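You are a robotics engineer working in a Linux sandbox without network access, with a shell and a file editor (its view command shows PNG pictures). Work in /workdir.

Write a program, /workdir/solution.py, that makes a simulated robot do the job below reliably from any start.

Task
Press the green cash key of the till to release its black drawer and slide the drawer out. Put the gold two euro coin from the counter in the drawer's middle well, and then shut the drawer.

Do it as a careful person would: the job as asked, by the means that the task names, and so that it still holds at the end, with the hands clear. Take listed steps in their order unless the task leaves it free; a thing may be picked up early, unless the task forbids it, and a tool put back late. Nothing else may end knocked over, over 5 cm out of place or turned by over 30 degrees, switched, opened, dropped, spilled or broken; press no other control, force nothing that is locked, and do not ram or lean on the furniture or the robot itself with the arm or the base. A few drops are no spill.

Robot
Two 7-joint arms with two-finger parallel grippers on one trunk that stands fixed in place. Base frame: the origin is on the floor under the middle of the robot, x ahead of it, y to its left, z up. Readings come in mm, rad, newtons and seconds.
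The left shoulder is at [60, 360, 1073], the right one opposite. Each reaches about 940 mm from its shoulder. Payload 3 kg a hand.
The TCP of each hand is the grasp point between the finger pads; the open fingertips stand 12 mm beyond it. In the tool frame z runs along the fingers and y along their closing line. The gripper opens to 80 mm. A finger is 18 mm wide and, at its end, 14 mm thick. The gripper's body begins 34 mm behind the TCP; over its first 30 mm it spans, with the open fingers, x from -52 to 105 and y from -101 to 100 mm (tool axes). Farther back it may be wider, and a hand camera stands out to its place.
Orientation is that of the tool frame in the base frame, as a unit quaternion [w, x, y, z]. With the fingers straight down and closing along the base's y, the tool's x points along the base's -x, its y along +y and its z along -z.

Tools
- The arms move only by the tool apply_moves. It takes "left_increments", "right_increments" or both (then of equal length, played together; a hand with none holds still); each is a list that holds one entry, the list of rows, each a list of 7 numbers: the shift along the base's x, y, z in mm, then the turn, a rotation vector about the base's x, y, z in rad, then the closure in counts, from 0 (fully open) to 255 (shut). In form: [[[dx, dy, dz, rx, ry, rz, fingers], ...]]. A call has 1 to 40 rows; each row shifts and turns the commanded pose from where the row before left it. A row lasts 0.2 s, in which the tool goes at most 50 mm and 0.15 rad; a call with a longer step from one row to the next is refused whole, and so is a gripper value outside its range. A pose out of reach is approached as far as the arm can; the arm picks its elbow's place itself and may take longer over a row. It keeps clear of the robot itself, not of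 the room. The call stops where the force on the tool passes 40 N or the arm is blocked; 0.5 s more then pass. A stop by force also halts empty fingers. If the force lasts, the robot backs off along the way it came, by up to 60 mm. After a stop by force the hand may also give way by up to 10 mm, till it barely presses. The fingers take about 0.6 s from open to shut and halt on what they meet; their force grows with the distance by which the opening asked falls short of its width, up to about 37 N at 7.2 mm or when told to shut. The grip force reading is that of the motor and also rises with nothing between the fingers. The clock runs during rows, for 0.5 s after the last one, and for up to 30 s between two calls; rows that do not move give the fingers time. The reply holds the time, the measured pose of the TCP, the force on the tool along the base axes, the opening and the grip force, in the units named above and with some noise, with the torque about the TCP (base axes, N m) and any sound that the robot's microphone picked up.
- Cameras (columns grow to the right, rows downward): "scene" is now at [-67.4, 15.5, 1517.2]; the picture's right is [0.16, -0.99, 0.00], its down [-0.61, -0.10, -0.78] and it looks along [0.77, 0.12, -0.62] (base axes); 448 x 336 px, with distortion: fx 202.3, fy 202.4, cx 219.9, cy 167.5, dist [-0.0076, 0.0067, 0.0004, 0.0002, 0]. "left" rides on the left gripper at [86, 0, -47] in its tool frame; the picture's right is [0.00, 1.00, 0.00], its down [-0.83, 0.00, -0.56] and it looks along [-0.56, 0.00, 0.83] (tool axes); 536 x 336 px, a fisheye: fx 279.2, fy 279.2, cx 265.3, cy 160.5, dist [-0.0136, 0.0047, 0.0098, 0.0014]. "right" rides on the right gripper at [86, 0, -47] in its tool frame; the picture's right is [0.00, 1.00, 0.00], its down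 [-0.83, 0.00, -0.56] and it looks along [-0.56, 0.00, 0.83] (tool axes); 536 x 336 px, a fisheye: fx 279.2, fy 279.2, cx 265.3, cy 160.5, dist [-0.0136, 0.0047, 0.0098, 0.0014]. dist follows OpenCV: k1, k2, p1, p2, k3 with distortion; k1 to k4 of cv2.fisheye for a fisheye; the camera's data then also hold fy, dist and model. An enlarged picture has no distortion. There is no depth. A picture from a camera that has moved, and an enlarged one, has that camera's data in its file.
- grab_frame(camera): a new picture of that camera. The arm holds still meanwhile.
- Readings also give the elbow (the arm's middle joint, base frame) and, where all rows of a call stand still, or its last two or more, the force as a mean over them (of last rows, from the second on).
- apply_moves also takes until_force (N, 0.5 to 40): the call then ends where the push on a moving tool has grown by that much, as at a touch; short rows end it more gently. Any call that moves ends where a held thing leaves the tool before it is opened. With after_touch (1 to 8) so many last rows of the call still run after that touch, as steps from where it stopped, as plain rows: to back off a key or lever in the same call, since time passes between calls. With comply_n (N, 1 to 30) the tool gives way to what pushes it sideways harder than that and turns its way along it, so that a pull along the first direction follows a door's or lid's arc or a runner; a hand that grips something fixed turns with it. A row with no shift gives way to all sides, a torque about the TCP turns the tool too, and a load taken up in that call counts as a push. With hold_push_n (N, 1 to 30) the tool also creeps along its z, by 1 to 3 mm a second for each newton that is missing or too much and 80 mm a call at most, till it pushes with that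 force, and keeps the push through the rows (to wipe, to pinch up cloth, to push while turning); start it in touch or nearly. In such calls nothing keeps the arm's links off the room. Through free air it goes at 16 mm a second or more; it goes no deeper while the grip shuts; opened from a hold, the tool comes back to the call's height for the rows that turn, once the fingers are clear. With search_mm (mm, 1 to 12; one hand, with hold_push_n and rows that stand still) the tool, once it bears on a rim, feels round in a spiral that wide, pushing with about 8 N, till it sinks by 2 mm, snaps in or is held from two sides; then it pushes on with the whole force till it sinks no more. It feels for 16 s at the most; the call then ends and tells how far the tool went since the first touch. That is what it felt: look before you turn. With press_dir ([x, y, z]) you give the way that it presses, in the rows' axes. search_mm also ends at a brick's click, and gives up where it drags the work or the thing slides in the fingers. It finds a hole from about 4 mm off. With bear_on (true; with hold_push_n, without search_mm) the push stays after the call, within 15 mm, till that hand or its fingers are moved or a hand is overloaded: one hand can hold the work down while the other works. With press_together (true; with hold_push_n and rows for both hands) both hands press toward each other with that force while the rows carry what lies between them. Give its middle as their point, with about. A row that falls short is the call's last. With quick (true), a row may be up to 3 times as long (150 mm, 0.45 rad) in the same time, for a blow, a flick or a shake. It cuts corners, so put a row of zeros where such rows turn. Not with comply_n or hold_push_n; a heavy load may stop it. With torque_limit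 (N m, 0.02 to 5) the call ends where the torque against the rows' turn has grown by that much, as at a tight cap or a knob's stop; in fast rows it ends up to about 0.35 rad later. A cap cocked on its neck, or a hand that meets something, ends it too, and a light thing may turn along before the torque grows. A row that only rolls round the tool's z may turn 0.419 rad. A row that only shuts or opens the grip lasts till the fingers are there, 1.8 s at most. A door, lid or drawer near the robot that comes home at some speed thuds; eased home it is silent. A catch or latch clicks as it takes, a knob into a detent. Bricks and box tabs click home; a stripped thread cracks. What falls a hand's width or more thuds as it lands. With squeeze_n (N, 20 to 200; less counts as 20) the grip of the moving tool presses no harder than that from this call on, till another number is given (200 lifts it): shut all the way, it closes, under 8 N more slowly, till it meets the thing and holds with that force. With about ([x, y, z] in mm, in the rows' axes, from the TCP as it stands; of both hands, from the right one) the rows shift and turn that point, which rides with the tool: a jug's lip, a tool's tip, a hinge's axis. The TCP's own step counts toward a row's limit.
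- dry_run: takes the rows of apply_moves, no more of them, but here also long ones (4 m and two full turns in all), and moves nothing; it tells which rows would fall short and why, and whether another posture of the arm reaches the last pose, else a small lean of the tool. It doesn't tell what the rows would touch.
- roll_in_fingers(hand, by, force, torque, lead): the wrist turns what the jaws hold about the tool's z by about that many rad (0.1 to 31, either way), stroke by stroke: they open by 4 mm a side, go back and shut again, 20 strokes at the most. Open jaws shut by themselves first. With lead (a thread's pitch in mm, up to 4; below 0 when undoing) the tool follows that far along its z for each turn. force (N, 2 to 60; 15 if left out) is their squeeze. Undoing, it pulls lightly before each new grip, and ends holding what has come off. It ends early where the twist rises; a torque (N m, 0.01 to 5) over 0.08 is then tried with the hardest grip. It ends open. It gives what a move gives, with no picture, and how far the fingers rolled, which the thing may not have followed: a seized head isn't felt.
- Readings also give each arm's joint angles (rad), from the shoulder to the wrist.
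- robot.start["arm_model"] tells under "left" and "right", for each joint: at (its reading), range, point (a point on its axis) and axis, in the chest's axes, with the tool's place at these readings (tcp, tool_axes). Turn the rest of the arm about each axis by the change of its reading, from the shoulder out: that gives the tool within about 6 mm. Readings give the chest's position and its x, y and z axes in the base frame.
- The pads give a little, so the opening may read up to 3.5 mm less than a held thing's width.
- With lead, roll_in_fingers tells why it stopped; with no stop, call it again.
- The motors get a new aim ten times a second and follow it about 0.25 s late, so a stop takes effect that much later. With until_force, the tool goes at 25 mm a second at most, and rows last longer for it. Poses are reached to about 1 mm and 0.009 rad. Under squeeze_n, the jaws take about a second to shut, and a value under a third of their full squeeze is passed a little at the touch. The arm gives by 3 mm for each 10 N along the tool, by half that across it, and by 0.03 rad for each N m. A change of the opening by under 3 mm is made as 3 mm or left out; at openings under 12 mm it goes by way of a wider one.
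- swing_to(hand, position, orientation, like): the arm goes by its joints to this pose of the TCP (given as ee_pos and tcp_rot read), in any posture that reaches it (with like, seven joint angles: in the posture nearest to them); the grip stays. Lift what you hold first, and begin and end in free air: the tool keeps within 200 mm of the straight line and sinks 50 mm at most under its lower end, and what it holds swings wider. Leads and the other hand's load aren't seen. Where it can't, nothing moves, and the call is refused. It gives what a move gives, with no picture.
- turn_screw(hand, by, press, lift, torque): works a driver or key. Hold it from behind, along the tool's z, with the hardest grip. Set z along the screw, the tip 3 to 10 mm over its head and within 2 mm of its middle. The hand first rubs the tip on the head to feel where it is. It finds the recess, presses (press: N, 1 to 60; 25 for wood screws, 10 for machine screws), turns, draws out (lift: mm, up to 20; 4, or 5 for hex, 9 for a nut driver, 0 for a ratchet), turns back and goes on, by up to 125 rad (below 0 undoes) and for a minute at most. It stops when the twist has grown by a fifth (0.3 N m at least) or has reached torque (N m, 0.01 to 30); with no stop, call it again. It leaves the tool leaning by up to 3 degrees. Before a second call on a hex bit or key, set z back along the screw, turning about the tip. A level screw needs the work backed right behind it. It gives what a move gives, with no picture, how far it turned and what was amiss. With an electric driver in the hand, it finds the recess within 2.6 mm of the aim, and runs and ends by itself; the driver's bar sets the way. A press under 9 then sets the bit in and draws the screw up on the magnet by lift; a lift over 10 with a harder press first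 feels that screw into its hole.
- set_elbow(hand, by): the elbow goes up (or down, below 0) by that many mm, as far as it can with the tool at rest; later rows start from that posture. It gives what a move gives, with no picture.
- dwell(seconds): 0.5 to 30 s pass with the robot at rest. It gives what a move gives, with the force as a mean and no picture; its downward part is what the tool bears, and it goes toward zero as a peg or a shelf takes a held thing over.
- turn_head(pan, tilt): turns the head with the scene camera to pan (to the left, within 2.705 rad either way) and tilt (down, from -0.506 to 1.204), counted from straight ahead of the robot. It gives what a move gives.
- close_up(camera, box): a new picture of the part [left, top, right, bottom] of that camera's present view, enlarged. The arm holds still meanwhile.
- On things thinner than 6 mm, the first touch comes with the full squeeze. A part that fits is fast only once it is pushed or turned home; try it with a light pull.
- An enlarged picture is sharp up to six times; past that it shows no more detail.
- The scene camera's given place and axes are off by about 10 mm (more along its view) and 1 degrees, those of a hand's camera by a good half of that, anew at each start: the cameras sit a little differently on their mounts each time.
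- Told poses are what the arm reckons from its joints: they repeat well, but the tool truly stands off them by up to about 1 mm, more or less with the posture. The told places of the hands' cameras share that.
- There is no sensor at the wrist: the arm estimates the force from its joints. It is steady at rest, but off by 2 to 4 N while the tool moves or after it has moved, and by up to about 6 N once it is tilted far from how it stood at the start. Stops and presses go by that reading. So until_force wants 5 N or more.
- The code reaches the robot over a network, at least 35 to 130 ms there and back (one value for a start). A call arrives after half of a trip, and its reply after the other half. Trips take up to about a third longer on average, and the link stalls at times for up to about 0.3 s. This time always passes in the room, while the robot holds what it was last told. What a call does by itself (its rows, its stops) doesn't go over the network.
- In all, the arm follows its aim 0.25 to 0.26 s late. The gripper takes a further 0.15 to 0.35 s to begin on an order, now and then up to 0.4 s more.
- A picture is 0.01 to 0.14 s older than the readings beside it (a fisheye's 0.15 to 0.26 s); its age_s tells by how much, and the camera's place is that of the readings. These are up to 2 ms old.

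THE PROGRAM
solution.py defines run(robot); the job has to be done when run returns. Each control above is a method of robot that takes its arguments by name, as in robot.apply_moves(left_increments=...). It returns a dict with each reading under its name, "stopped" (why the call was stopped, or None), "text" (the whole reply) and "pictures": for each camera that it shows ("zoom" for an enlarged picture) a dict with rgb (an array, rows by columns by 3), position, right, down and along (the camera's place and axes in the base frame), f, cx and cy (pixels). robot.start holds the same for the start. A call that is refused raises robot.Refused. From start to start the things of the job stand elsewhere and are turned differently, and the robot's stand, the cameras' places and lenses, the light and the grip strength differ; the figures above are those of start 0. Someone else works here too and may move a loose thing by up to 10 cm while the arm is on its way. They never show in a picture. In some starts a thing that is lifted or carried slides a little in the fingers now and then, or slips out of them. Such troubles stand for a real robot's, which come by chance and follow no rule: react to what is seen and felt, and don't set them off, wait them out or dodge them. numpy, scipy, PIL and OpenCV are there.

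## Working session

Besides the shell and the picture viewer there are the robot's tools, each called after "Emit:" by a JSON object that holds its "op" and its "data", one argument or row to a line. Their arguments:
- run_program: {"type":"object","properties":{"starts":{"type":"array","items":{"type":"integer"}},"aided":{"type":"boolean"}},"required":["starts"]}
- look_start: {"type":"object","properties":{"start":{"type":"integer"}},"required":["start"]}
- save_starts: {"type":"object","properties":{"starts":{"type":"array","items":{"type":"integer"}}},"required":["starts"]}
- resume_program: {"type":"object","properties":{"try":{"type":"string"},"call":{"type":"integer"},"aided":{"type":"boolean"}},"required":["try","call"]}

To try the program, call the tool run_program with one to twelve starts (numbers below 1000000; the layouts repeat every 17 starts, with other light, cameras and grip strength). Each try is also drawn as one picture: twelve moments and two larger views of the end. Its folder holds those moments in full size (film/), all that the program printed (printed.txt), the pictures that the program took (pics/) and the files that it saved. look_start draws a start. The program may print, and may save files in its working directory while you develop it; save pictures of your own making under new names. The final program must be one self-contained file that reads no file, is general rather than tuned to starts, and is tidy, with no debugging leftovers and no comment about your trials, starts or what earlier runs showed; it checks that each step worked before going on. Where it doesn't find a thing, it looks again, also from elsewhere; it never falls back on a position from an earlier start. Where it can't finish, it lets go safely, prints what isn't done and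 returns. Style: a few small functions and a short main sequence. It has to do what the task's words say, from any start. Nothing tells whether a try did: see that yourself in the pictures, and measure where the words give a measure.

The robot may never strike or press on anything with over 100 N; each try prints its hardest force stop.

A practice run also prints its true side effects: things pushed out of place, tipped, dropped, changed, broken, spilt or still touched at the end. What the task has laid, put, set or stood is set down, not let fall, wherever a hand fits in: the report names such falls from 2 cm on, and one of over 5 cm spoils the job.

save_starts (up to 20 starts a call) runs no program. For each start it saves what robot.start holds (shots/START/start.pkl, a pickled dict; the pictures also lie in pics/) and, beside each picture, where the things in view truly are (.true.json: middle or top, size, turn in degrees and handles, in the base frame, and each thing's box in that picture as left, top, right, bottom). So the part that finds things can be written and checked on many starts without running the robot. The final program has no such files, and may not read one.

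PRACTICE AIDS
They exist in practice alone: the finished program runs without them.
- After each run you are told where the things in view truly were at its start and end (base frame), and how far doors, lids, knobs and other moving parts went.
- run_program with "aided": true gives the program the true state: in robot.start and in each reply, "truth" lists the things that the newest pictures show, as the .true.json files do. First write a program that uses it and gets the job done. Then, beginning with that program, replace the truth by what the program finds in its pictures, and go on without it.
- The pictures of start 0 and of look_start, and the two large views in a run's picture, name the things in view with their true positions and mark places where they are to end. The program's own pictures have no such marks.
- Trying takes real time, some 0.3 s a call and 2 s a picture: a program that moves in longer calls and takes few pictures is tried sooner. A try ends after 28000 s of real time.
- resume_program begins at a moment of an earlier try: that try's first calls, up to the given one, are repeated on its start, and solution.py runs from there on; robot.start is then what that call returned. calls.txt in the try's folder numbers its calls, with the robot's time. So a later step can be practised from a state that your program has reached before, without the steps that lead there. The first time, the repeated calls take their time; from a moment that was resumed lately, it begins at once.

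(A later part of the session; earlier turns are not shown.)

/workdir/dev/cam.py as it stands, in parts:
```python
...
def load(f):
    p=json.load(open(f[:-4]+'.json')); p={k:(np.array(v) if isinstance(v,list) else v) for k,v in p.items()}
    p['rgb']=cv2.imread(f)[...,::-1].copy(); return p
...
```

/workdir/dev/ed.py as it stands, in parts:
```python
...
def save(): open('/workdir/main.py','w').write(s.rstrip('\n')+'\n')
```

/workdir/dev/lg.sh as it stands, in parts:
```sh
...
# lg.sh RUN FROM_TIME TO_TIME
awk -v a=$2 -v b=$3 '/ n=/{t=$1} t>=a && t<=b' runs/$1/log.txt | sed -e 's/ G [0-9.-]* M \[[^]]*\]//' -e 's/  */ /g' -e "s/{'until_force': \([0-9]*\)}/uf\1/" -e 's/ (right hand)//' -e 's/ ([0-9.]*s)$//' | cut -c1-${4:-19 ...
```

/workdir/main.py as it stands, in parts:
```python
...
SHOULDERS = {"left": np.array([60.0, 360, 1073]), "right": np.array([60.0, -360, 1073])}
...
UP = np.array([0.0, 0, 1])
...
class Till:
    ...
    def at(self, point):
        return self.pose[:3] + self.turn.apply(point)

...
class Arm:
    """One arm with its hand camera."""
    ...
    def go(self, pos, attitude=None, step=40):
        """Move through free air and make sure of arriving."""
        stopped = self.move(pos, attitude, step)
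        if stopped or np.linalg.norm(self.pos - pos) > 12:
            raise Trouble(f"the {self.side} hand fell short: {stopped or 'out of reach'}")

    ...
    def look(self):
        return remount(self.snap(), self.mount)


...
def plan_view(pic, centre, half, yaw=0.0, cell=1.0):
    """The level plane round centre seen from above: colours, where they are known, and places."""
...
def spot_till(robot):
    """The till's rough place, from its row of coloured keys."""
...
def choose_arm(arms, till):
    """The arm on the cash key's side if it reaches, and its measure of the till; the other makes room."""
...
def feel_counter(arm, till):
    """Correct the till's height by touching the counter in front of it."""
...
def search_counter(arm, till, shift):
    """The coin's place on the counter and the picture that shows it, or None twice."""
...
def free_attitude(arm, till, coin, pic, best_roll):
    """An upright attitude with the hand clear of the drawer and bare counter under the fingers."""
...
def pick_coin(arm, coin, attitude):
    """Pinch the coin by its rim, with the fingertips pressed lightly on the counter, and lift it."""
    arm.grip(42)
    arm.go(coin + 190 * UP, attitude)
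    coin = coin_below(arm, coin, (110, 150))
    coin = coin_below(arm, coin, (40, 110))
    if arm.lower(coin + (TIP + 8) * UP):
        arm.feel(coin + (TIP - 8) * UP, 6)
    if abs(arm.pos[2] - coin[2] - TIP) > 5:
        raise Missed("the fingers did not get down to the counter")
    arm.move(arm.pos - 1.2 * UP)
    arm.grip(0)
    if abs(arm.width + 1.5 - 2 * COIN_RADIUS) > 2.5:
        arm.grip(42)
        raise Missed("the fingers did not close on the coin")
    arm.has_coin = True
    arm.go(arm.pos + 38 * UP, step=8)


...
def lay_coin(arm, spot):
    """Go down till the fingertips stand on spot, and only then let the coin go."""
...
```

Emit:
{"op": "run_program", "data": {
  "starts": [900011,220,1343,211]
}}

```text
start 900011: the program ran to its end; ended at 294 s after 206 calls; force stops 0; side effects: coin tipped; picture: runs/019_start900011/film.png
truly, at the start (base frame, mm): cash key middle [870.0, -38.0, 994.0], slid to -0.0 (shut 0.0, open 4.0); cash drawer middle [905.0, 75.0, 884.0], slid to 0.0 (shut 0.0, open 220.0); two euro coin middle [364.0, 117.0, 851.0], turned -97.0 degrees; card reader enter key middle [532.0, 313.0, 875.0], slid to -0.0 (shut 0.0, open 2.0); card reader five key middle [564.0, 330.0, 881.0], slid to -0.0 (shut 0.0, open 2.0); card reader cancel key middle [531.0, 346.0, 875.0], slid to -0.0 (shut 0.0, open 2.0); screw cap middle [649.0, 537.0, 1010.0], turned -97.0 degrees; card reader middle [605.0, 331.0, 876.0], turned -89.0 degrees; bank card middle [450.0, 208.0, 850.0], turned -85.0 degrees; desk bell middle [408.0, 364.0, 881.0], turned -97.0 degrees
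truly, at the end (base frame, mm): 
truly, parts that move: cash key slides from 0 (shut) to 4 (open) mm: -0 at the start, -0 to 3.7 on the way, -0 at the end; cash drawer slides from 0 (shut) to 220 (open) mm: 0 at the start, 0 to 215 on the way, 32.3 at the end; card reader enter key slides from 0 (shut) to 2 (open) mm: -0 at the start, -0 to -0 on the way, -0 at the end; card reader five key slides from 0 (shut) to 2 (open) mm: -0 at the start, -0 to -0 on the way, -0 at the end; card reader cancel key slides from 0 (shut) to 2 (open) mm: -0 at the start, -0 to -0 on the way, -0 at the end; card key slides from 0 (shut) to 4 (open) mm: -0 at the start, -0 to -0 on the way, -0 at the end; double zero key slides from 0 (shut) to 4 (open) mm: -0 at the start, -0 to -0 on the way, -0 at the end; three key slides from 0 (shut) to 4 (open) mm: -0 at the start, -0 to -0 on the way, -0 at the end
Looking again: the coin slipped out of the fingers.
Looking again: the coin slipped out of the fingers.
Looking again: the coin is no longer where it was seen.
Done: the coin lies in the middle well and the drawer is shut.

start 220: the program ran to its end; ended at 133 s after 90 calls; force stops 0; side effects: none; picture: runs/019_start220/film.png
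truly, at the start (base frame, mm): cash key middle [920.0, -69.0, 994.0], slid to -0.0 (shut 0.0, open 4.0); cash drawer middle [944.0, 46.0, 884.0], slid to 0.0 (shut 0.0, open 220.0); two euro coin middle [401.0, 32.0, 851.0], turned -91.0 degrees; screw cap middle [641.0, 480.0, 1010.0], turned -91.0 degrees; card reader five key middle [578.0, 265.0, 881.0], slid to -0.0 (shut 0.0, open 2.0); card reader enter key middle [548.0, 244.0, 875.0], slid to -0.0 (shut 0.0, open 2.0); card reader cancel key middle [544.0, 277.0, 875.0], slid to -0.0 (shut 0.0, open 2.0)
truly, at the end (base frame, mm): cash key middle [920.0, -69.0, 994.0], slid to -0.0 (shut 0.0, open 4.0); cash drawer middle [944.0, 46.0, 884.0], slid to -0.0 (shut 0.0, open 220.0); two euro coin middle [903.0, 47.0, 865.0], turned -91.0 degrees; zero key middle [922.0, 47.0, 994.0], slid to -0.0 (shut 0.0, open 4.0); double zero key middle [921.0, 11.0, 994.0], slid to -0.0 (shut 0.0, open 4.0); till power switch middle [938.0, 136.0, 992.0], turned to -8.0 degrees (shut 8.0, open -8.0); one key middle [962.0, 46.0, 994.0], slid to -0.0 (shut 0.0, open 4.0); two key middle [961.0, 10.0, 994.0], slid to -0.0 (shut 0.0, open 4.0); three key middle [961.0, -26.0, 994.0], slid to -0.0 (shut 0.0, open 4.0); four key middle [1002.0, 46.0, 994.0], slid to -0.0 (shut 0.0, open 4.0); card key middle [960.0, -70.0, 994.0], slid to -0.0 (shut 0.0, open 4.0); five key middle [1001.0, 10.0, 994.0], slid to -0.0 (shut 0.0, open 4.0); six key middle [1001.0, -26.0, 994.0], slid to -0.0 (shut 0.0, open 4.0); plus key middle [1000.0, -70.0, 994.0], slid to -0.0 (shut 0.0, open 4.0); seven key middle [1042.0, 45.0, 994.0], slid to -0.0 (shut 0.0, open 4.0); eight key middle [1041.0, 9.0, 994.0], slid to -0.0 (shut 0.0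, open 4.0)
truly, parts that move: cash key slides from 0 (shut) to 4 (open) mm: -0 at the start, -0 to 3.7 on the way, -0 at the end; cash drawer slides from 0 (shut) to 220 (open) mm: 0 at the start, 0 to 216.6 on the way, -0 at the end; card reader five key slides from 0 (shut) to 2 (open) mm: -0 at the start, -0 to -0 on the way, -0 at the end; card reader enter key slides from 0 (shut) to 2 (open) mm: -0 at the start, -0 to -0 on the way, -0 at the end; card reader cancel key slides from 0 (shut) to 2 (open) mm: -0 at the start, -0 to -0 on the way, -0 at the end; double zero key slides from 0 (shut) to 4 (open) mm: -0 at the start, -0 to -0 on the way, -0 at the end; card key slides from 0 (shut) to 4 (open) mm: -0 at the start, -0 to -0 on the way, -0 at the end; three key slides from 0 (shut) to 4 (open) mm: -0 at the start, -0 to -0 on the way, -0 at the end
Done: the coin lies in the middle well and the drawer is shut.

start 1343: the program ran to its end; ended at 183 s after 118 calls; force stops 0; side effects: none; picture: runs/019_start1343/film.png
truly, at the start (base frame, mm): cash key middle [891.0, -8.0, 994.0], slid to -0.0 (shut 0.0, open 4.0); cash drawer middle [905.0, 109.0, 884.0], slid to 0.0 (shut 0.0, open 220.0); two euro coin middle [366.0, 51.0, 851.0], turned -86.0 degrees; screw cap middle [568.0, 516.0, 1010.0], turned -86.0 degrees; card reader five key middle [523.0, 297.0, 881.0], slid to -0.0 (shut 0.0, open 2.0); card reader enter key middle [494.0, 274.0, 875.0], slid to -0.0 (shut 0.0, open 2.0); card reader middle [563.0, 305.0, 876.0], turned -78.0 degrees; card reader cancel key middle [488.0, 306.0, 875.0], slid to -0.0 (shut 0.0, open 2.0); drum tap middle [910.0, 425.0, 1160.0], turned to 0.0 degrees (shut 0.0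, open 90.0); till power switch middle [892.0, 199.0, 992.0], turned to -8.0 degrees (shut 8.0, open -8.0); bank card middle [433.0, 156.0, 850.0], turned -74.0 degrees; desk bell middle [363.0, 301.0, 881.0], turned -86.0 degrees; zero key middle [883.0, 108.0, 994.0], slid to -0.0 (shut 0.0, open 4.0)
truly, at the end (base frame, mm): cash key middle [891.0, -8.0, 994.0], slid to -0.0 (shut 0.0, open 4.0); cash drawer middle [905.0, 109.0, 884.0], slid to -0.0 (shut 0.0, open 220.0); two euro coin middle [869.0, 108.0, 865.0], turned -45.0 degrees; zero key middle [883.0, 108.0, 994.0], slid to -0.0 (shut 0.0, open 4.0); double zero key middle [885.0, 72.0, 994.0], slid to -0.0 (shut 0.0, open 4.0); till power switch middle [892.0, 199.0, 992.0], turned to -8.0 degrees (shut 8.0, open -8.0); one key middle [923.0, 111.0, 994.0], slid to -0.0 (shut 0.0, open 4.0); two key middle [925.0, 75.0, 994.0], slid to -0.0 (shut 0.0, open 4.0); three key middle [928.0, 39.0, 994.0], slid to -0.0 (shut 0.0, open 4.0); four key middle [963.0, 113.0, 994.0], slid to -0.0 (shut 0.0, open 4.0); card key middle [931.0, -5.0, 994.0], slid to -0.0 (shut 0.0, open 4.0); five key middle [965.0, 78.0, 994.0], slid to -0.0 (shut 0.0, open 4.0); six key middle [968.0, 42.0, 994.0], slid to -0.0 (shut 0.0, open 4.0); plus key middle [971.0, -2.0, 994.0], slid to -0.0 (shut 0.0, open 4.0); seven key middle [1003.0, 116.0, 994.0], slid to -0.0 (shut 0.0, open 4.0); eight key middle [1005.0, 80.0, 994.0], slid to -0.0 (shut 0.0, open 4.0)
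truly, parts that move: cash key slides from 0 (shut) to 4 (open) mm: -0 at the start, -0 to 3.8 on the way, -0 at the end; cash drawer slides from 0 (shut) to 220 (open) mm: 0 at the start, 0 to 214.5 on the way, -0 at the end; card reader five key slides from 0 (shut) to 2 (open) mm: -0 at the start, -0 to -0 on the way, -0 at the end; card reader enter key slides from 0 (shut) to 2 (open) mm: -0 at the start, -0 to -0 on the way, -0 at the end; card reader cancel key slides from 0 (shut) to 2 (open) mm: -0 at the start, -0 to -0 on the way, -0 at the end; drum tap turns from 0 (shut) to 90 (open) degrees: 0 at the start, 0 to 0 on the way, 0 at the end; till power switch turns from 8 (shut) to -8 (open) degrees: -8 at the start, -8 to -8 on the way, -8 at the end; zero key slides from 0 (shut) to 4 (open) mm: -0 at the start, -0 to -0 on the way, -0 at the end
Looking again: the coin slipped out of the fingers.
Done: the coin lies in the middle well and the drawer is shut.

start 211: the program ran to its end; ended at 128 s after 90 calls; force stops 0; side effects: none; picture: runs/019_start211/film.png
truly, at the start (base frame, mm): cash key middle [884.0, 9.0, 994.0], slid to -0.0 (shut 0.0, open 4.0); cash drawer middle [892.0, 126.0, 884.0], slid to 0.0 (shut 0.0, open 220.0); two euro coin middle [356.0, 41.0, 851.0], turned -83.0 degrees; screw cap middle [535.0, 516.0, 1010.0], turned -83.0 degrees; drum tap middle [881.0, 442.0, 1160.0], turned to 0.0 degrees (shut 0.0, open 90.0); screw cap middle [544.0, 608.0, 1010.0], turned -83.0 degrees
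truly, at the end (base frame, mm): cash key middle [884.0, 9.0, 994.0], slid to -0.0 (shut 0.0, open 4.0); cash drawer middle [892.0, 126.0, 884.0], slid to -0.0 (shut 0.0, open 220.0); two euro coin middle [852.0, 121.0, 865.0], turned -83.0 degrees; zero key middle [870.0, 124.0, 994.0], slid to -0.0 (shut 0.0, open 4.0); double zero key middle [874.0, 88.0, 994.0], slid to -0.0 (shut 0.0, open 4.0); till power switch middle [874.0, 215.0, 992.0], turned to -8.0 degrees (shut 8.0, open -8.0); one key middle [910.0, 129.0, 994.0], slid to -0.0 (shut 0.0, open 4.0); two key middle [914.0, 93.0, 994.0], slid to -0.0 (shut 0.0, open 4.0); three key middle [918.0, 57.0, 994.0], slid to -0.0 (shut 0.0, open 4.0); four key middle [949.0, 133.0, 994.0], slid to -0.0 (shut 0.0, open 4.0); card key middle [924.0, 13.0, 994.0], slid to -0.0 (shut 0.0, open 4.0); five key middle [954.0, 98.0, 994.0], slid to -0.0 (shut 0.0, open 4.0); six key middle [958.0, 62.0, 994.0], slid to -0.0 (shut 0.0, open 4.0); screw cap middle [535.0, 516.0, 1010.0], turned -83.0 degrees; plus key middle [963.0, 18.0, 994.0], slid to -0.0 (shut 0.0, open 4.0); seven key middle [989.0, 138.0, 994.0], slid to -0.0 (shut 0.0, open 4.0)
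truly, parts that move: cash key slides from 0 (shut) to 4 (open) mm: -0 at the start, -0 to 3.5 on the way, -0 at the end; cash drawer slides from 0 (shut) to 220 (open) mm: 0 at the start, 0 to 215.8 on the way, -0 at the end; drum tap turns from 0 (shut) to 90 (open) degrees: 0 at the start, 0 to 0 on the way, 0 at the end; double zero key slides from 0 (shut) to 4 (open) mm: -0 at the start, -0 to -0 on the way, -0 at the end; card key slides from 0 (shut) to 4 (open) mm: -0 at the start, -0 to -0 on the way, -0 at the end; three key slides from 0 (shut) to 4 (open) mm: -0 at the start, -0 to -0 on the way, -0 at the end; zero key slides from 0 (shut) to 4 (open) mm: -0 at the start, -0 to -0 on the way, -0 at the end; two key slides from 0 (shut) to 4 (open) mm: -0 at the start, -0 to -0 on the way, -0 at the end
Done: the coin lies in the middle well and the drawer is shut.
```

```bash
cd /workdir && awk '/> pick_coin/{p=1} p' runs/019_start900011/log.txt | grep -v "^> \(coin_below\|free_att\)\|= coin_below" | sed -e 's/ G [0-9.-]* M \[[^]]*\].*//' -e 's/  */ /g' -e 's/ (right hand)//' -e "s/{'until_force': \([0-9]*\)}/uf\1/" -e 's/ ([0-9.]*s)$//' -e 's/stopped in row//' | grep -v " n=1 .* w 0.0" | cut -c1-110
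```

```text
> pick_coin
 79.0 r n=1 [-431. 0.1 219.8] w 41.6 F [2.4, -1.1, -0.6] 
 80.4 r n=4 [-422.5 -21.5 191.1] w 41.6 F [0.8, 0.4, -0.3] 
 84.4 r n=17 [-421.7 -21.7 108.6] w 41.6 F [0.8, 0.0, 1.9] uf10 
 85.3 r n=1 [-421.7 -21.6 108.8] w 41.6 F [0.8, -0.2, 1.7] 
 best disc 0.79 d04
= find_coin [361.9, 117.1, 850.4]
 88.8 r n=14 [-423.4 -21.1 40. ] w 41.6 F [2.0, -0.6, -0.6] uf10 
 89.7 r n=1 [-423.3 -21.1 40.1] w 41.6 F [2.0, -0.7, -0.7] 
 best disc 0.6 d05
= find_coin [362.9, 117.1, 850.4]
 91.4 r n=5 [-422.2 -20. 20. ] w 41.6 F [0.6, 0.0, -0.2] uf10 
 93.3 r n=8 [-421.6 -20.1 12.1] w 41.6 F [1.5, -1.3, 1.4] uf6  6: touch
 94.1 r n=1 [-421.4 -20.1 12.2] w 41.6 F [2.9, -1.3, 3.3] 
 95.5 r n=1 [-421.6 -20.3 12.1] w 23.6 F [1.1, -1.5, 3.8] 
 97.2 r n=5 [-421.8 -20.5 48.6] w 23.6 F [0.9, 0.1, -0.2] 
> carry_over_front
 98.2 r n=1 [-421.7 -0.4 48.3] w 24.0 F [2.2, 0.0, -0.6] 
 99.4 r n=3 [-348.1 0.9 48.8] w 23.6 F [-0.5, 1.9, 0.5] 
 101.0 r n=5 [-253.4 -0.5 117.7] w 23.6 F [1.0, 0.3, -0.6] 
 102.1 r n=5 [-190.5 -1.4 117.6] w 0.0 F [1.7, -0.4, -0.6] thud  3: the held thing left the tool
! carry_over_front Missed('the coin slipped out of the fingers')
= move_coin False
> coin_in_well
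 104.1 r n=3 [-148.9 0.1 174. ] w 0.0 F [1.3, -1.4, -1.6] 
 best disc -0.09 d06
= find_coin None
 106.3 r n=2 [-148.7 -0.3 204.6] w 0.0 F [1.1, -0.8, -0.6] 
 best disc -0.11 d07
= find_coin None
= coin_in_well False
> search_counter
 109.5 r n=8 [-430.6 40.1 220.5] w 0.0 F [2.7, -0.1, -0.5] 
 best disc 0.46 d08
= find_coin [499.9, 97.1, 850.4]
= search_counter [499.9, 97.1, 850.4] pic
> make_room
> push_drawer
 113.1 r n=6 [-252.4 -78.2 174.1] w 0.0 F [2.4, -0.4, -1.5] 
 114.8 r n=5 [-252.5 -78.1 70.3] w 0.0 F [0.9, -0.4, -0.8] 
 118.8 r n=16 [-114.1 -78. 70.1] w 0.0 F [1.9, -2.0, -1.5] 
 119.8 r n=2 [-149.4 -77.8 70.1] w 0.0 F [2.5, -0.8, -0.8] 
 121.0 r n=3 [-149.3 -78.4 174.9] w 0.0 F [0.4, -1.3, -0.8] 
> measure_drawer
 122.2 r n=3 [-130.1 20.4 215.3] w 0.0 F [2.8, -2.1, 0.1] 
= drawer_out 100.00
> search_counter
 125.4 r n=8 [-429.9 -39.7 219.5] w 0.0 F [0.9, -1.8, -1.2] 
 best disc 0.48 d10
= find_coin [499.9, 96.1, 850.4]
= search_counter [499.9, 96.1, 850.4] pic
= free_attitude [-0.12, 0.0, 3.93]
> move_coin
> bare_spot
 127.5 r n=2 [-412.4 0.3 220.7] w 0.0 F [0.6, -2.4, -0.2] 
= bare_spot [387.4, 121.9, 850.4]
> pick_coin
 129.7 r n=1 [-412.4 0.2 220.1] w 42.0 F [0.6, -1.6, -0.4] 
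 132.1 r n=9 [-284.1 -25.6 190.7] w 42.0 F [0.7, -0.7, 0.7] 
 136.1 r n=17 [-282.8 -25.4 110.4] w 42.0 F [0.7, 0.8, 1.3] uf10 
 136.9 r n=1 [-282.9 -25.4 110.6] w 42.0 F [0.7, 0.7, 1.2] 
 best disc 0.61 d12
= find_coin [500.9, 97.1, 850.4]
 140.8 r n=15 [-283.1 -24.3 40.1] w 42.0 F [1.3, 0.7, 0.6] uf10 
 141.7 r n=1 [-283. -24.3 40.2] w 42.0 F [1.5, 0.9, 0.6] 
 best disc 0.58 d13
= find_coin [500.9, 96.1, 850.4]
 143.4 r n=5 [-282.7 -25.9 20.8] w 42.0 F [1.4, -0.9, 0.8] uf10 
 145.5 r n=9 [-282.1 -25.4 12.1] w 42.0 F [0.4, -0.1, 1.1] uf6  7: touch
 146.3 r n=1 [-281.9 -25.3 12.2] w 42.0 F [1.5, -0.7, 2.9] 
 148.0 r n=1 [-281.9 -25.3 12.1] w 24.0 F [1.6, -0.8, 2.7] 
 149.7 r n=5 [-282.3 -25.5 49.1] w 24.0 F [0.4, -0.6, 0.8] 
> lay_coin
 151.2 r n=6 [-368.4 -16.6 49.6] w 0.0 F [2.4, -1.5, 0.9]  5: the held thing left the tool
! lay_coin Missed('the coin slipped out of the fingers')
 152.8 r n=5 [-368.1 -16.4 133.7] w 0.0 F [2.5, -0.6, -0.7] 
= move_coin False
> search_counter
 155.3 r n=9 [-430.4 -0.2 220.6] w 0.0 F [1.5, -1.3, -1.1] 
 best disc 0.58 d14
= find_coin [439.9, 121.1, 850.4]
= search_counter [439.9, 121.1, 850.4] pic
= free_attitude [-0.12, 0.0, 2.36]
> move_coin
> bare_spot
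= bare_spot [387.4, 121.9, 850.4]
> pick_coin
 159.4 r n=1 [-412.3 -0.1 219.6] w 42.4 F [1.4, -1.2, 0.0] 
 161.8 r n=9 [-346.5 -7.8 189.8] w 42.4 F [0.4, 1.0, 0.5] 
 165.6 r n=16 [-344. -7.8 109.9] w 42.4 F [1.2, 0.2, 0.6] uf10 
 166.4 r n=1 [-344.4 -7.9 110.2] w 42.4 F [0.9, 0.0, 0.6] 
 best disc 0.52 d16
= find_coin [439.9, 122.1, 850.4]
 170.2 r n=15 [-346.5 -6.8 39.4] w 42.4 F [1.4, 0.1, 2.3] uf10 
 171.1 r n=1 [-346.5 -6.7 39.7] w 42.4 F [1.4, 0.1, 2.1] 
 best disc 0.02 d17
= find_coin None
 174.8 r n=15 [-346.1 -7. 109.7] w 42.4 F [0.6, 0.0, -1.1] uf10 
 175.6 r n=1 [-346.2 -6.8 109.9] w 42.4 F [0.8, 0.1, -1.1] 
 best disc -0.04 d18
= find_coin None
! coin_below Missed('the coin is no longer where it was seen')
! pick_coin Missed('the coin is no longer where it was seen')
 176.8 r n=2 [-346.4 -6.7 134.2] w 42.4 F [0.7, 0.0, 0.0] 
= move_coin False
> search_counter
 179.2 r n=9 [-429.9 39. 220.1] w 42.4 F [0.3, -2.0, -1.7] 
 180.1 r n=1 [-429.8 39.2 219.7] w 42.4 F [-0.2, -1.9, -1.5] 
 best disc 0.6 d19
= find_coin [341.9, 134.1, 850.4]
= search_counter [341.9, 134.1, 850.4] pic
= free_attitude [-0.12, 0.0, 3.14]
> move_coin
> bare_spot
 181.3 r n=2 [-412.3 0.9 219.6] w 42.4 F [2.2, -1.6, -1.0] 
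 182.2 r n=1 [-412.2 1. 219.5] w 42.4 F [2.3, -1.3, -1.3] 
= bare_spot [388.5, 122.8, 850.4]
> pick_coin
 183.1 r n=1 [-412.2 0.9 219.5] w 42.4 F [2.4, -1.3, -1.3] 
 184.7 r n=4 [-444.4 -6.1 190.4] w 42.4 F [1.8, -0.4, -0.7] 
 188.7 r n=17 [-444.2 -6.3 110.3] w 42.4 F [0.0, -0.3, 1.0] uf10 
 189.6 r n=1 [-444.1 -6.2 110.5] w 42.4 F [0.0, -0.2, 0.7] 
 best disc 0.7 d21
= find_coin [342.9, 135.1, 850.4]
 193.3 r n=15 [-444.1 -5.3 40.3] w 42.4 F [2.2, -0.3, 0.2] uf10 
 194.2 r n=1 [-444. -5.2 40.5] w 42.4 F [2.3, -0.3, 0.3] 
 best disc 0.54 d22
= find_coin [342.9, 135.1, 850.4]
 195.9 r n=5 [-443.8 -5. 19.8] w 42.4 F [0.8, -0.3, 0.8] uf10 
 197.8 r n=8 [-444. -4.7 12.2] w 42.4 F [0.2, -1.0, 0.7] uf6  6: touch
 198.6 r n=1 [-444. -4.6 12.4] w 42.4 F [-0.3, -0.2, 2.9] 
 200.3 r n=1 [-443.9 -4.7 12.1] w 24.0 F [0.7, -1.4, 2.8] 
 202.0 r n=5 [-444.1 -5.3 49.3] w 24.0 F [2.1, -1.2, -1.0] 
> lay_coin
 203.2 r n=3 [-397.2 -11.7 49.8] w 24.0 F [1.7, 1.2, 0.0] 
 205.0 r n=6 [-396.8 -11.7 19.5] w 24.0 F [0.9, 1.3, 1.5] uf10 
 207.1 r n=8 [-396.9 -11.3 12.1] w 24.0 F [2.3, 0.5, 0.5] uf6  7: touch
 208.3 r n=1 [-396.9 -11.3 12.1] w 36.0 F [2.3, 0.9, 0.4] 
 210.3 r n=7 [-396.8 -11.8 134.1] w 36.0 F [0.7, -0.5, -0.7] 
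= move_coin True
> open_drawer
> hook_drawer
 214.0 r n=9 [-68.6 -0.4 143.5] w 0.0 F [0.6, -1.1, -1.0] 
 215.4 r n=4 [-67.4 0.4 91.7] w 0.0 F [0.5, -1.2, -0.4] 
 219.2 r n=16 [-191.3 0.3 91.2] w 0.0 F [2.5, -0.6, -1.0] 
 220.4 r n=3 [-176.4 0.2 145.9] w 0.0 F [2.4, -0.8, 0.3] 
> measure_drawer
 221.8 r n=3 [-241.4 19.8 215. ] w 0.0 F [0.6, -1.6, -0.9] 
= drawer_out 213.00
> coin_in_well
 224.1 r n=3 [-148.8 0.3 173.5] w 0.0 F [2.0, -2.2, -1.3] 
 best disc -0.05 d24
= find_coin None
 226.1 r n=2 [-149.5 -0.5 203.9] w 0.0 F [1.6, -2.6, -1.9] 
 best disc -0.1 d25
= find_coin None
= coin_in_well False
> search_counter
 230.0 r n=8 [-428.6 -40.1 218.9] w 0.0 F [1.4, -1.2, -0.1] 
 best disc 0.71 d26
= find_coin [389.9, 123.1, 850.4]
= search_counter [389.9, 123.1, 850.4] pic
= free_attitude [-0.12, 0.0, 1.57]
> move_coin
> pick_coin
 233.3 r n=1 [-429.6 -40.2 220.2] w 42.0 F [0.4, -1.1, -0.4] 
 236.9 r n=15 [-395.1 -12.1 189.9] w 42.0 F [0.0, -0.2, 0.8] 
 240.7 r n=16 [-395.2 -12.3 110. ] w 42.0 F [0.8, 0.2, 1.7] uf10 
 241.5 r n=1 [-395.2 -12.2 110.3] w 42.0 F [0.7, 0.1, 1.7] 
 best disc 0.7 d27
= find_coin [388.9, 123.1, 850.4]
 245.3 r n=15 [-396.5 -11.8 39.3] w 42.0 F [0.8, -0.8, 2.0] uf10 
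 246.1 r n=1 [-396.5 -11.8 39.5] w 42.0 F [0.9, -0.8, 1.9] 
 best disc 0.67 d28
= find_coin [389.9, 124.1, 850.4]
 247.7 r n=4 [-395.7 -10.8 19.5] w 42.0 F [1.0, 0.0, -0.3] uf10 
 249.5 r n=8 [-396.1 -11.3 12.3] w 42.0 F [1.6, -1.4, 0.7] uf6  6: touch
 250.3 r n=1 [-396.2 -11.2 12.1] w 42.0 F [1.4, -1.7, 2.2] 
 252.2 r n=1 [-396. -11.4 12.1] w 24.0 F [0.9, -1.1, 1.6] 
 253.9 r n=5 [-396.2 -11.1 49.2] w 24.0 F [1.7, 0.2, 0.1] 
> carry_over_front
 254.7 r n=1 [-396.1 -0.2 48.5] w 24.0 F [1.4, -1.7, 0.2] 
 257.8 r n=12 [-347.5 1.2 50.4] w 24.0 F [-0.3, -0.9, -0.9] 
 259.4 r n=5 [-254.1 -0.5 117.7] w 24.0 F [1.7, 0.9, -0.2] 
 261.0 r n=5 [-143. -0.1 118.8] w 24.0 F [1.3, 0.8, 1.0] 
> lay_coin
 262.2 r n=3 [-142.6 0.6 63.8] w 24.0 F [0.6, 0.2, 0.9] 
 264.0 r n=6 [-142.4 -0.1 33.4] w 24.0 F [0.7, -0.6, 1.0] uf10 
 266.4 r n=8 [-142.8 -0. 26. ] w 24.0 F [1.4, -0.3, 0.0] uf6  8: touch
 267.4 r n=1 [-142.9 -0. 26. ] w 36.0 F [1.0, 0.0, 0.2] 
 269.3 r n=6 [-142.9 -0.4 134. ] w 36.0 F [1.6, -1.0, -0.9] 
= move_coin True
> open_drawer
> coin_in_well
 270.6 r n=3 [-149.5 -0. 174.3] w 36.0 F [0.9, -2.0, -0.6] 
 271.4 r n=1 [-149.3 0. 174.4] w 36.0 F [0.4, -2.1, -1.0] 
 best disc 0.7 d29
= find_coin [642.2, 104.0, 864.4]
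= coin_in_well True
> shut_drawer
> push_drawer
 275.0 r n=4 [-251.3 -77.6 174.7] w 0.0 F [2.6, -2.6, 0.4] 
 276.6 r n=5 [-252.7 -78. 69.6] w 0.0 F [1.4, -0.5, -1.2] 
 282.8 r n=24 [-46. -78.3 70.2] w 0.0 F [0.7, -1.7, -0.9] 
 287.3 r n=22 [-12. -77.9 70. ] w 0.0 F [0.5, -1.7, -1.2] uf10 click  19: touch
 288.3 r n=2 [-46.5 -77.4 70.1] w 0.0 F [2.6, -2.2, -2.4] 
 289.6 r n=3 [-46.9 -78. 174.6] w 0.0 F [1.7, -1.9, -1.7] 
> measure_drawer
 290.8 r n=3 [-29.6 19.3 215.3] w 0.0 F [1.9, -1.9, -1.9] 
= drawer_out -2.00
> withdraw
 293.0 r n=3 [-61. 20.2 266.4] w 0.0 F [0.9, -1.4, -0.6] 
 294.2 r n=3 [-61.2 19.8 346.6] w 0.0 F [2.1, -0.5, -0.8] 
```

View /workdir/runs/019_start900011/film.png

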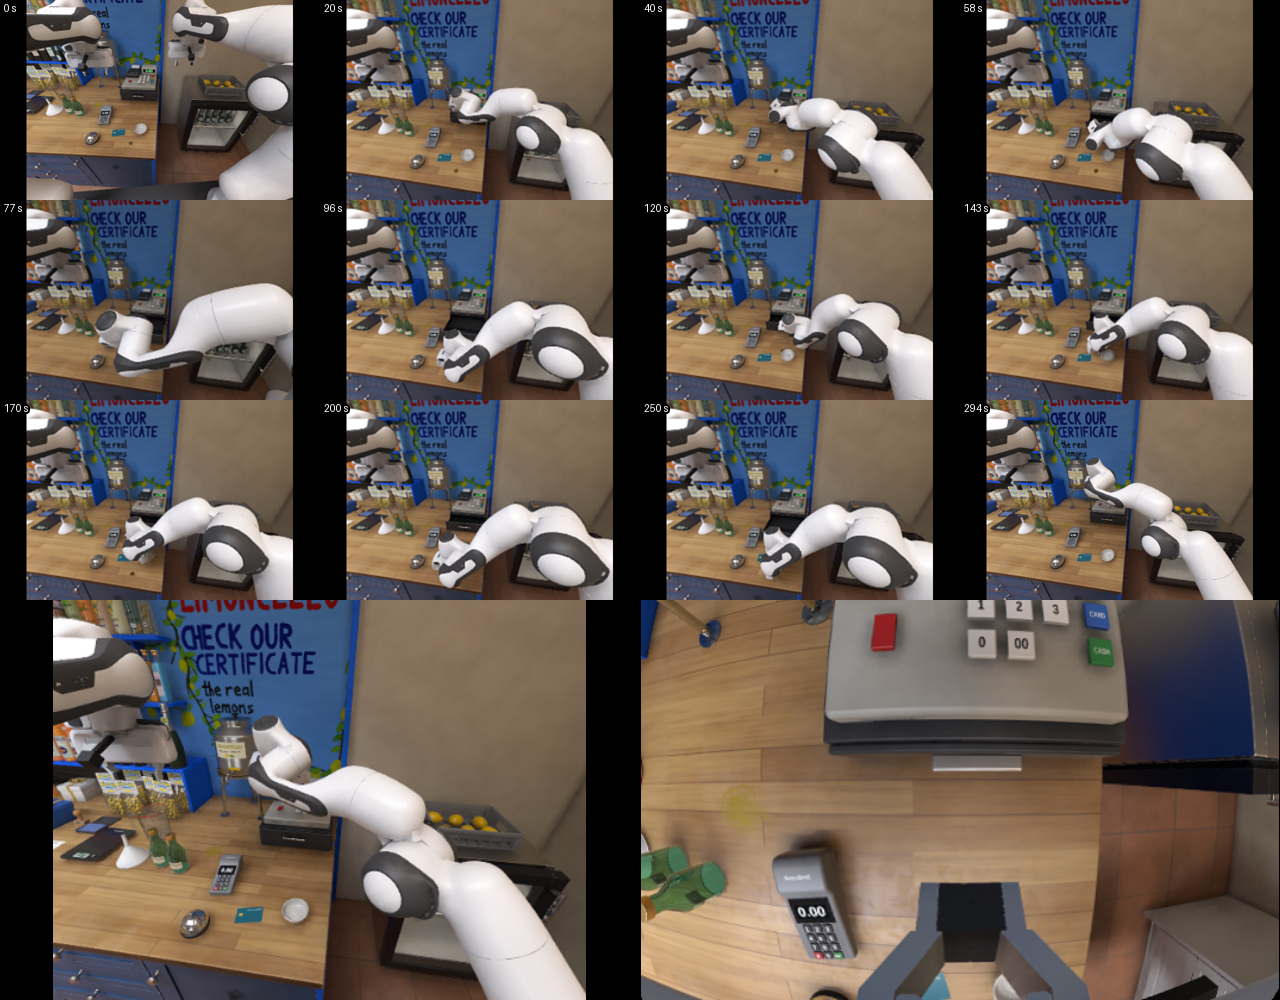

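```bash
cd /workdir && sed -n 196,206p runs/019_start900011/calls.txt; cat > dev/faces.py <<'EOF'
import sys,pickle,numpy as np,cv2
sys.path.insert(0,'/workdir')
from main import *
from PIL import Image
ims=[]
for n,c in (('d05',[362.9,117.1,852.6]),('d13',[500.9,96.1,852.6]),('d16',[439.9,122.1,852.6]),('d22',[342.9,135.1,852.6]),('d28',[389.9,124.1,852.6]),('d29',[642.2,104,866.6])):
    d=pickle.load(open(f'runs/019_start900011/{n}.pkl','rb'))
    rgb,_,_=plan_view(d['pic'],np.array(c),22,cell=0.22)
    ims.append((rgb*255).astype(np.uint8))
Image.fromarray(np.hstack(ims)).save('pics/faces.png')
EOF
python dev/faces.py
```

```text
196 275.0 s apply_moves
197 276.6 s apply_moves
198 282.8 s apply_moves
199 287.3 s apply_moves
200 288.3 s apply_moves
201 289.6 s apply_moves
202 290.8 s apply_moves
203 291.6 s apply_moves
204 291.8 s grab_frame
205 293.0 s apply_moves
206 294.2 s apply_moves
```

View /workdir/pics/faces.png

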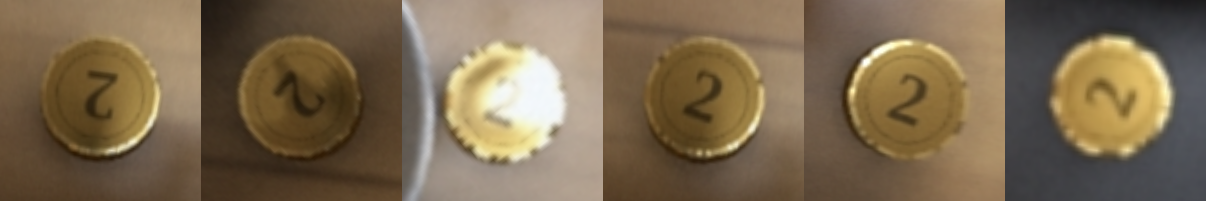

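```bash
cd /workdir && cat > solution.py <<'EOF'
def run(robot):
    r = robot.grab_frame(camera="right")
    print([t for t in (r.get("truth") or []) if "drawer" in str(t) or "coin" in str(t)])
EOF
```

```text
(no output)
```

Emit:
{"op": "resume_program", "data": {
  "try": "019_start900011",
  "call": 206,
  "aided": true
}}

```text
start 900011: the program ran to its end; ended at 294 s after 1 calls; force stops 0; side effects: coin tipped; picture: runs/020_start900011/film.png
truly, at the start (base frame, mm): cash key middle [870.0, -38.0, 994.0], slid to -0.0 (shut 0.0, open 4.0); cash drawer middle [905.0, 75.0, 884.0], slid to 0.0 (shut 0.0, open 220.0); two euro coin middle [364.0, 117.0, 851.0], turned -97.0 degrees; card reader enter key middle [532.0, 313.0, 875.0], slid to -0.0 (shut 0.0, open 2.0); card reader five key middle [564.0, 330.0, 881.0], slid to -0.0 (shut 0.0, open 2.0); card reader cancel key middle [531.0, 346.0, 875.0], slid to -0.0 (shut 0.0, open 2.0); screw cap middle [649.0, 537.0, 1010.0], turned -97.0 degrees; card reader middle [605.0, 331.0, 876.0], turned -89.0 degrees; bank card middle [450.0, 208.0, 850.0], turned -85.0 degrees; desk bell middle [408.0, 364.0, 881.0], turned -97.0 degrees
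truly, at the end (base frame, mm): 
truly, parts that move: cash key slides from 0 (shut) to 4 (open) mm: -0 at the start, -0 to 3.7 on the way, -0 at the end; cash drawer slides from 0 (shut) to 220 (open) mm: 0 at the start, 0 to 215 on the way, 32.3 at the end; card reader enter key slides from 0 (shut) to 2 (open) mm: -0 at the start, -0 to -0 on the way, -0 at the end; card reader five key slides from 0 (shut) to 2 (open) mm: -0 at the start, -0 to -0 on the way, -0 at the end; card reader cancel key slides from 0 (shut) to 2 (open) mm: -0 at the start, -0 to -0 on the way, -0 at the end; card key slides from 0 (shut) to 4 (open) mm: -0 at the start, -0 to -0 on the way, -0 at the end; double zero key slides from 0 (shut) to 4 (open) mm: -0 at the start, -0 to -0 on the way, -0 at the end; three key slides from 0 (shut) to 4 (open) mm: -0 at the start, -0 to -0 on the way, -0 at the end
[]
```

```bash
cd /workdir && cp main.py solution.py; for s in 900011 220 211 1343; do awk '/> shut_drawer/{p=1} p' runs/019_start$s/log.txt | grep "click\|drawer_out" | sed -e 's/ G [0-9.-]* M \[[^]]*\].*//' -e 's/  */ /g' | cut -c1-100; done; grep -h -B1 "^! .*slipped" runs/019_start1343/log.txt | cut -c1-150; python - <<'EOF'
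import pickle,numpy as np
from PIL import Image
ims=[pickle.load(open(f'/workdir/runs/019_start900011/{n}.pkl','rb'))['pic']['rgb'] for n in ('d06','d29')]
Image.fromarray(np.hstack(ims)).save('/workdir/pics/well2.png')
EOF
```

```text
 287.3 r n=22 [-12. -77.9 70. ] w 0.0 F [0.5, -1.7, -1.2] {'until_force': 10} click stopped in row 1
= drawer_out -2.00 (0.0s)
 125.6 r n=21 [-11.8 -77.4 70.5] w 0.0 F [0.1, 2.0, -0.8] {'until_force': 10} click stopped in row 2
= drawer_out -1.00 (0.0s)
 121.5 r n=22 [-11.4 -77.9 70.4] w 0.0 F [-0.6, 0.8, -2.1] {'until_force': 10} click stopped in row 
= drawer_out -2.00 (0.0s)
 175.3 r n=22 [-13.8 -78. 69.9] w 0.0 F [-1.0, 1.8, 1.7] {'until_force': 10} click stopped in row 19
= drawer_out -2.00 (0.0s)
   104.1 r n=3 [-347.1    0.5   48.9] w 0.0 F [0.5, 0.3, 0.7]   stopped in row 3 (right hand): the held thing left the tool G 29.8 M [ 0.1 -0.1  0. ] 
! carry_over_front Missed('the coin slipped out of the fingers')
```

View /workdir/pics/well2.png

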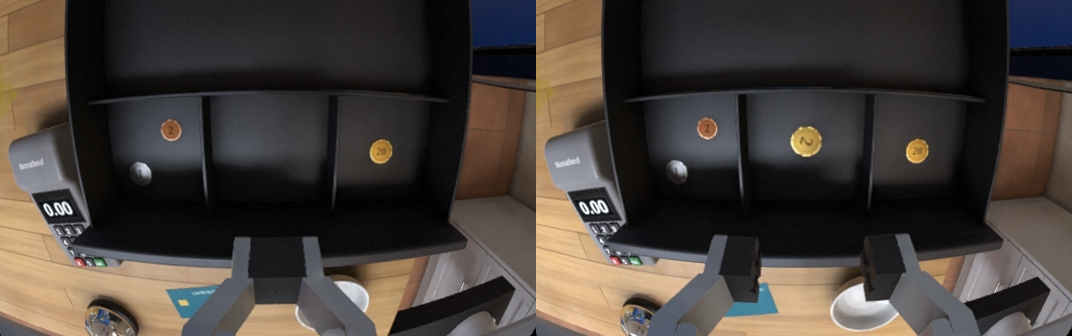

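```bash
cd /workdir && cat > dev/cyc.py <<'EOF'


PRE = [1.2]
def run(robot):
    arms = [Arm(robot, side) for side in SHOULDERS]
    arm, till = choose_arm(arms, spot_till(robot))
    feel_counter(arm, till)
    res = []
    for i in range(12):
        PRE[0] = (0, 1.2)[i % 2]
        coin, pic = search_counter(arm, till, 0)
        if coin is None: res.append('lost'); break
        att = free_attitude(arm, till, coin, pic, np.pi)
        if att is None: res.append('noatt'); break
        k = -1
        try:
            pick_coin(arm, coin, att)
            for k in range(6):
                arm.go(till.at([(-350, -420)[k % 2], 0, (60, 45)[k % 2]]), [till.yaw, 0, np.pi], step=25)
                if i < 4 and k in (0, 5): arm.look()
            k = 6
            lay_coin(arm, till.at([-420, 0, 0]))
            res.append(f'{PRE[0]}:ok')
        except Missed as m:
            res.append(f'{PRE[0]}:{str(m)[9:16]}@{k}')
        arm.go(arm.pos + 100 * UP)
    print(res)
EOF
(sed 's/arm.pos - 1.2 \* UP/arm.pos - PRE[0] * UP/' main.py; cat dev/trace.py dev/cyc.py) > solution.py
```

```text
(no output)
```

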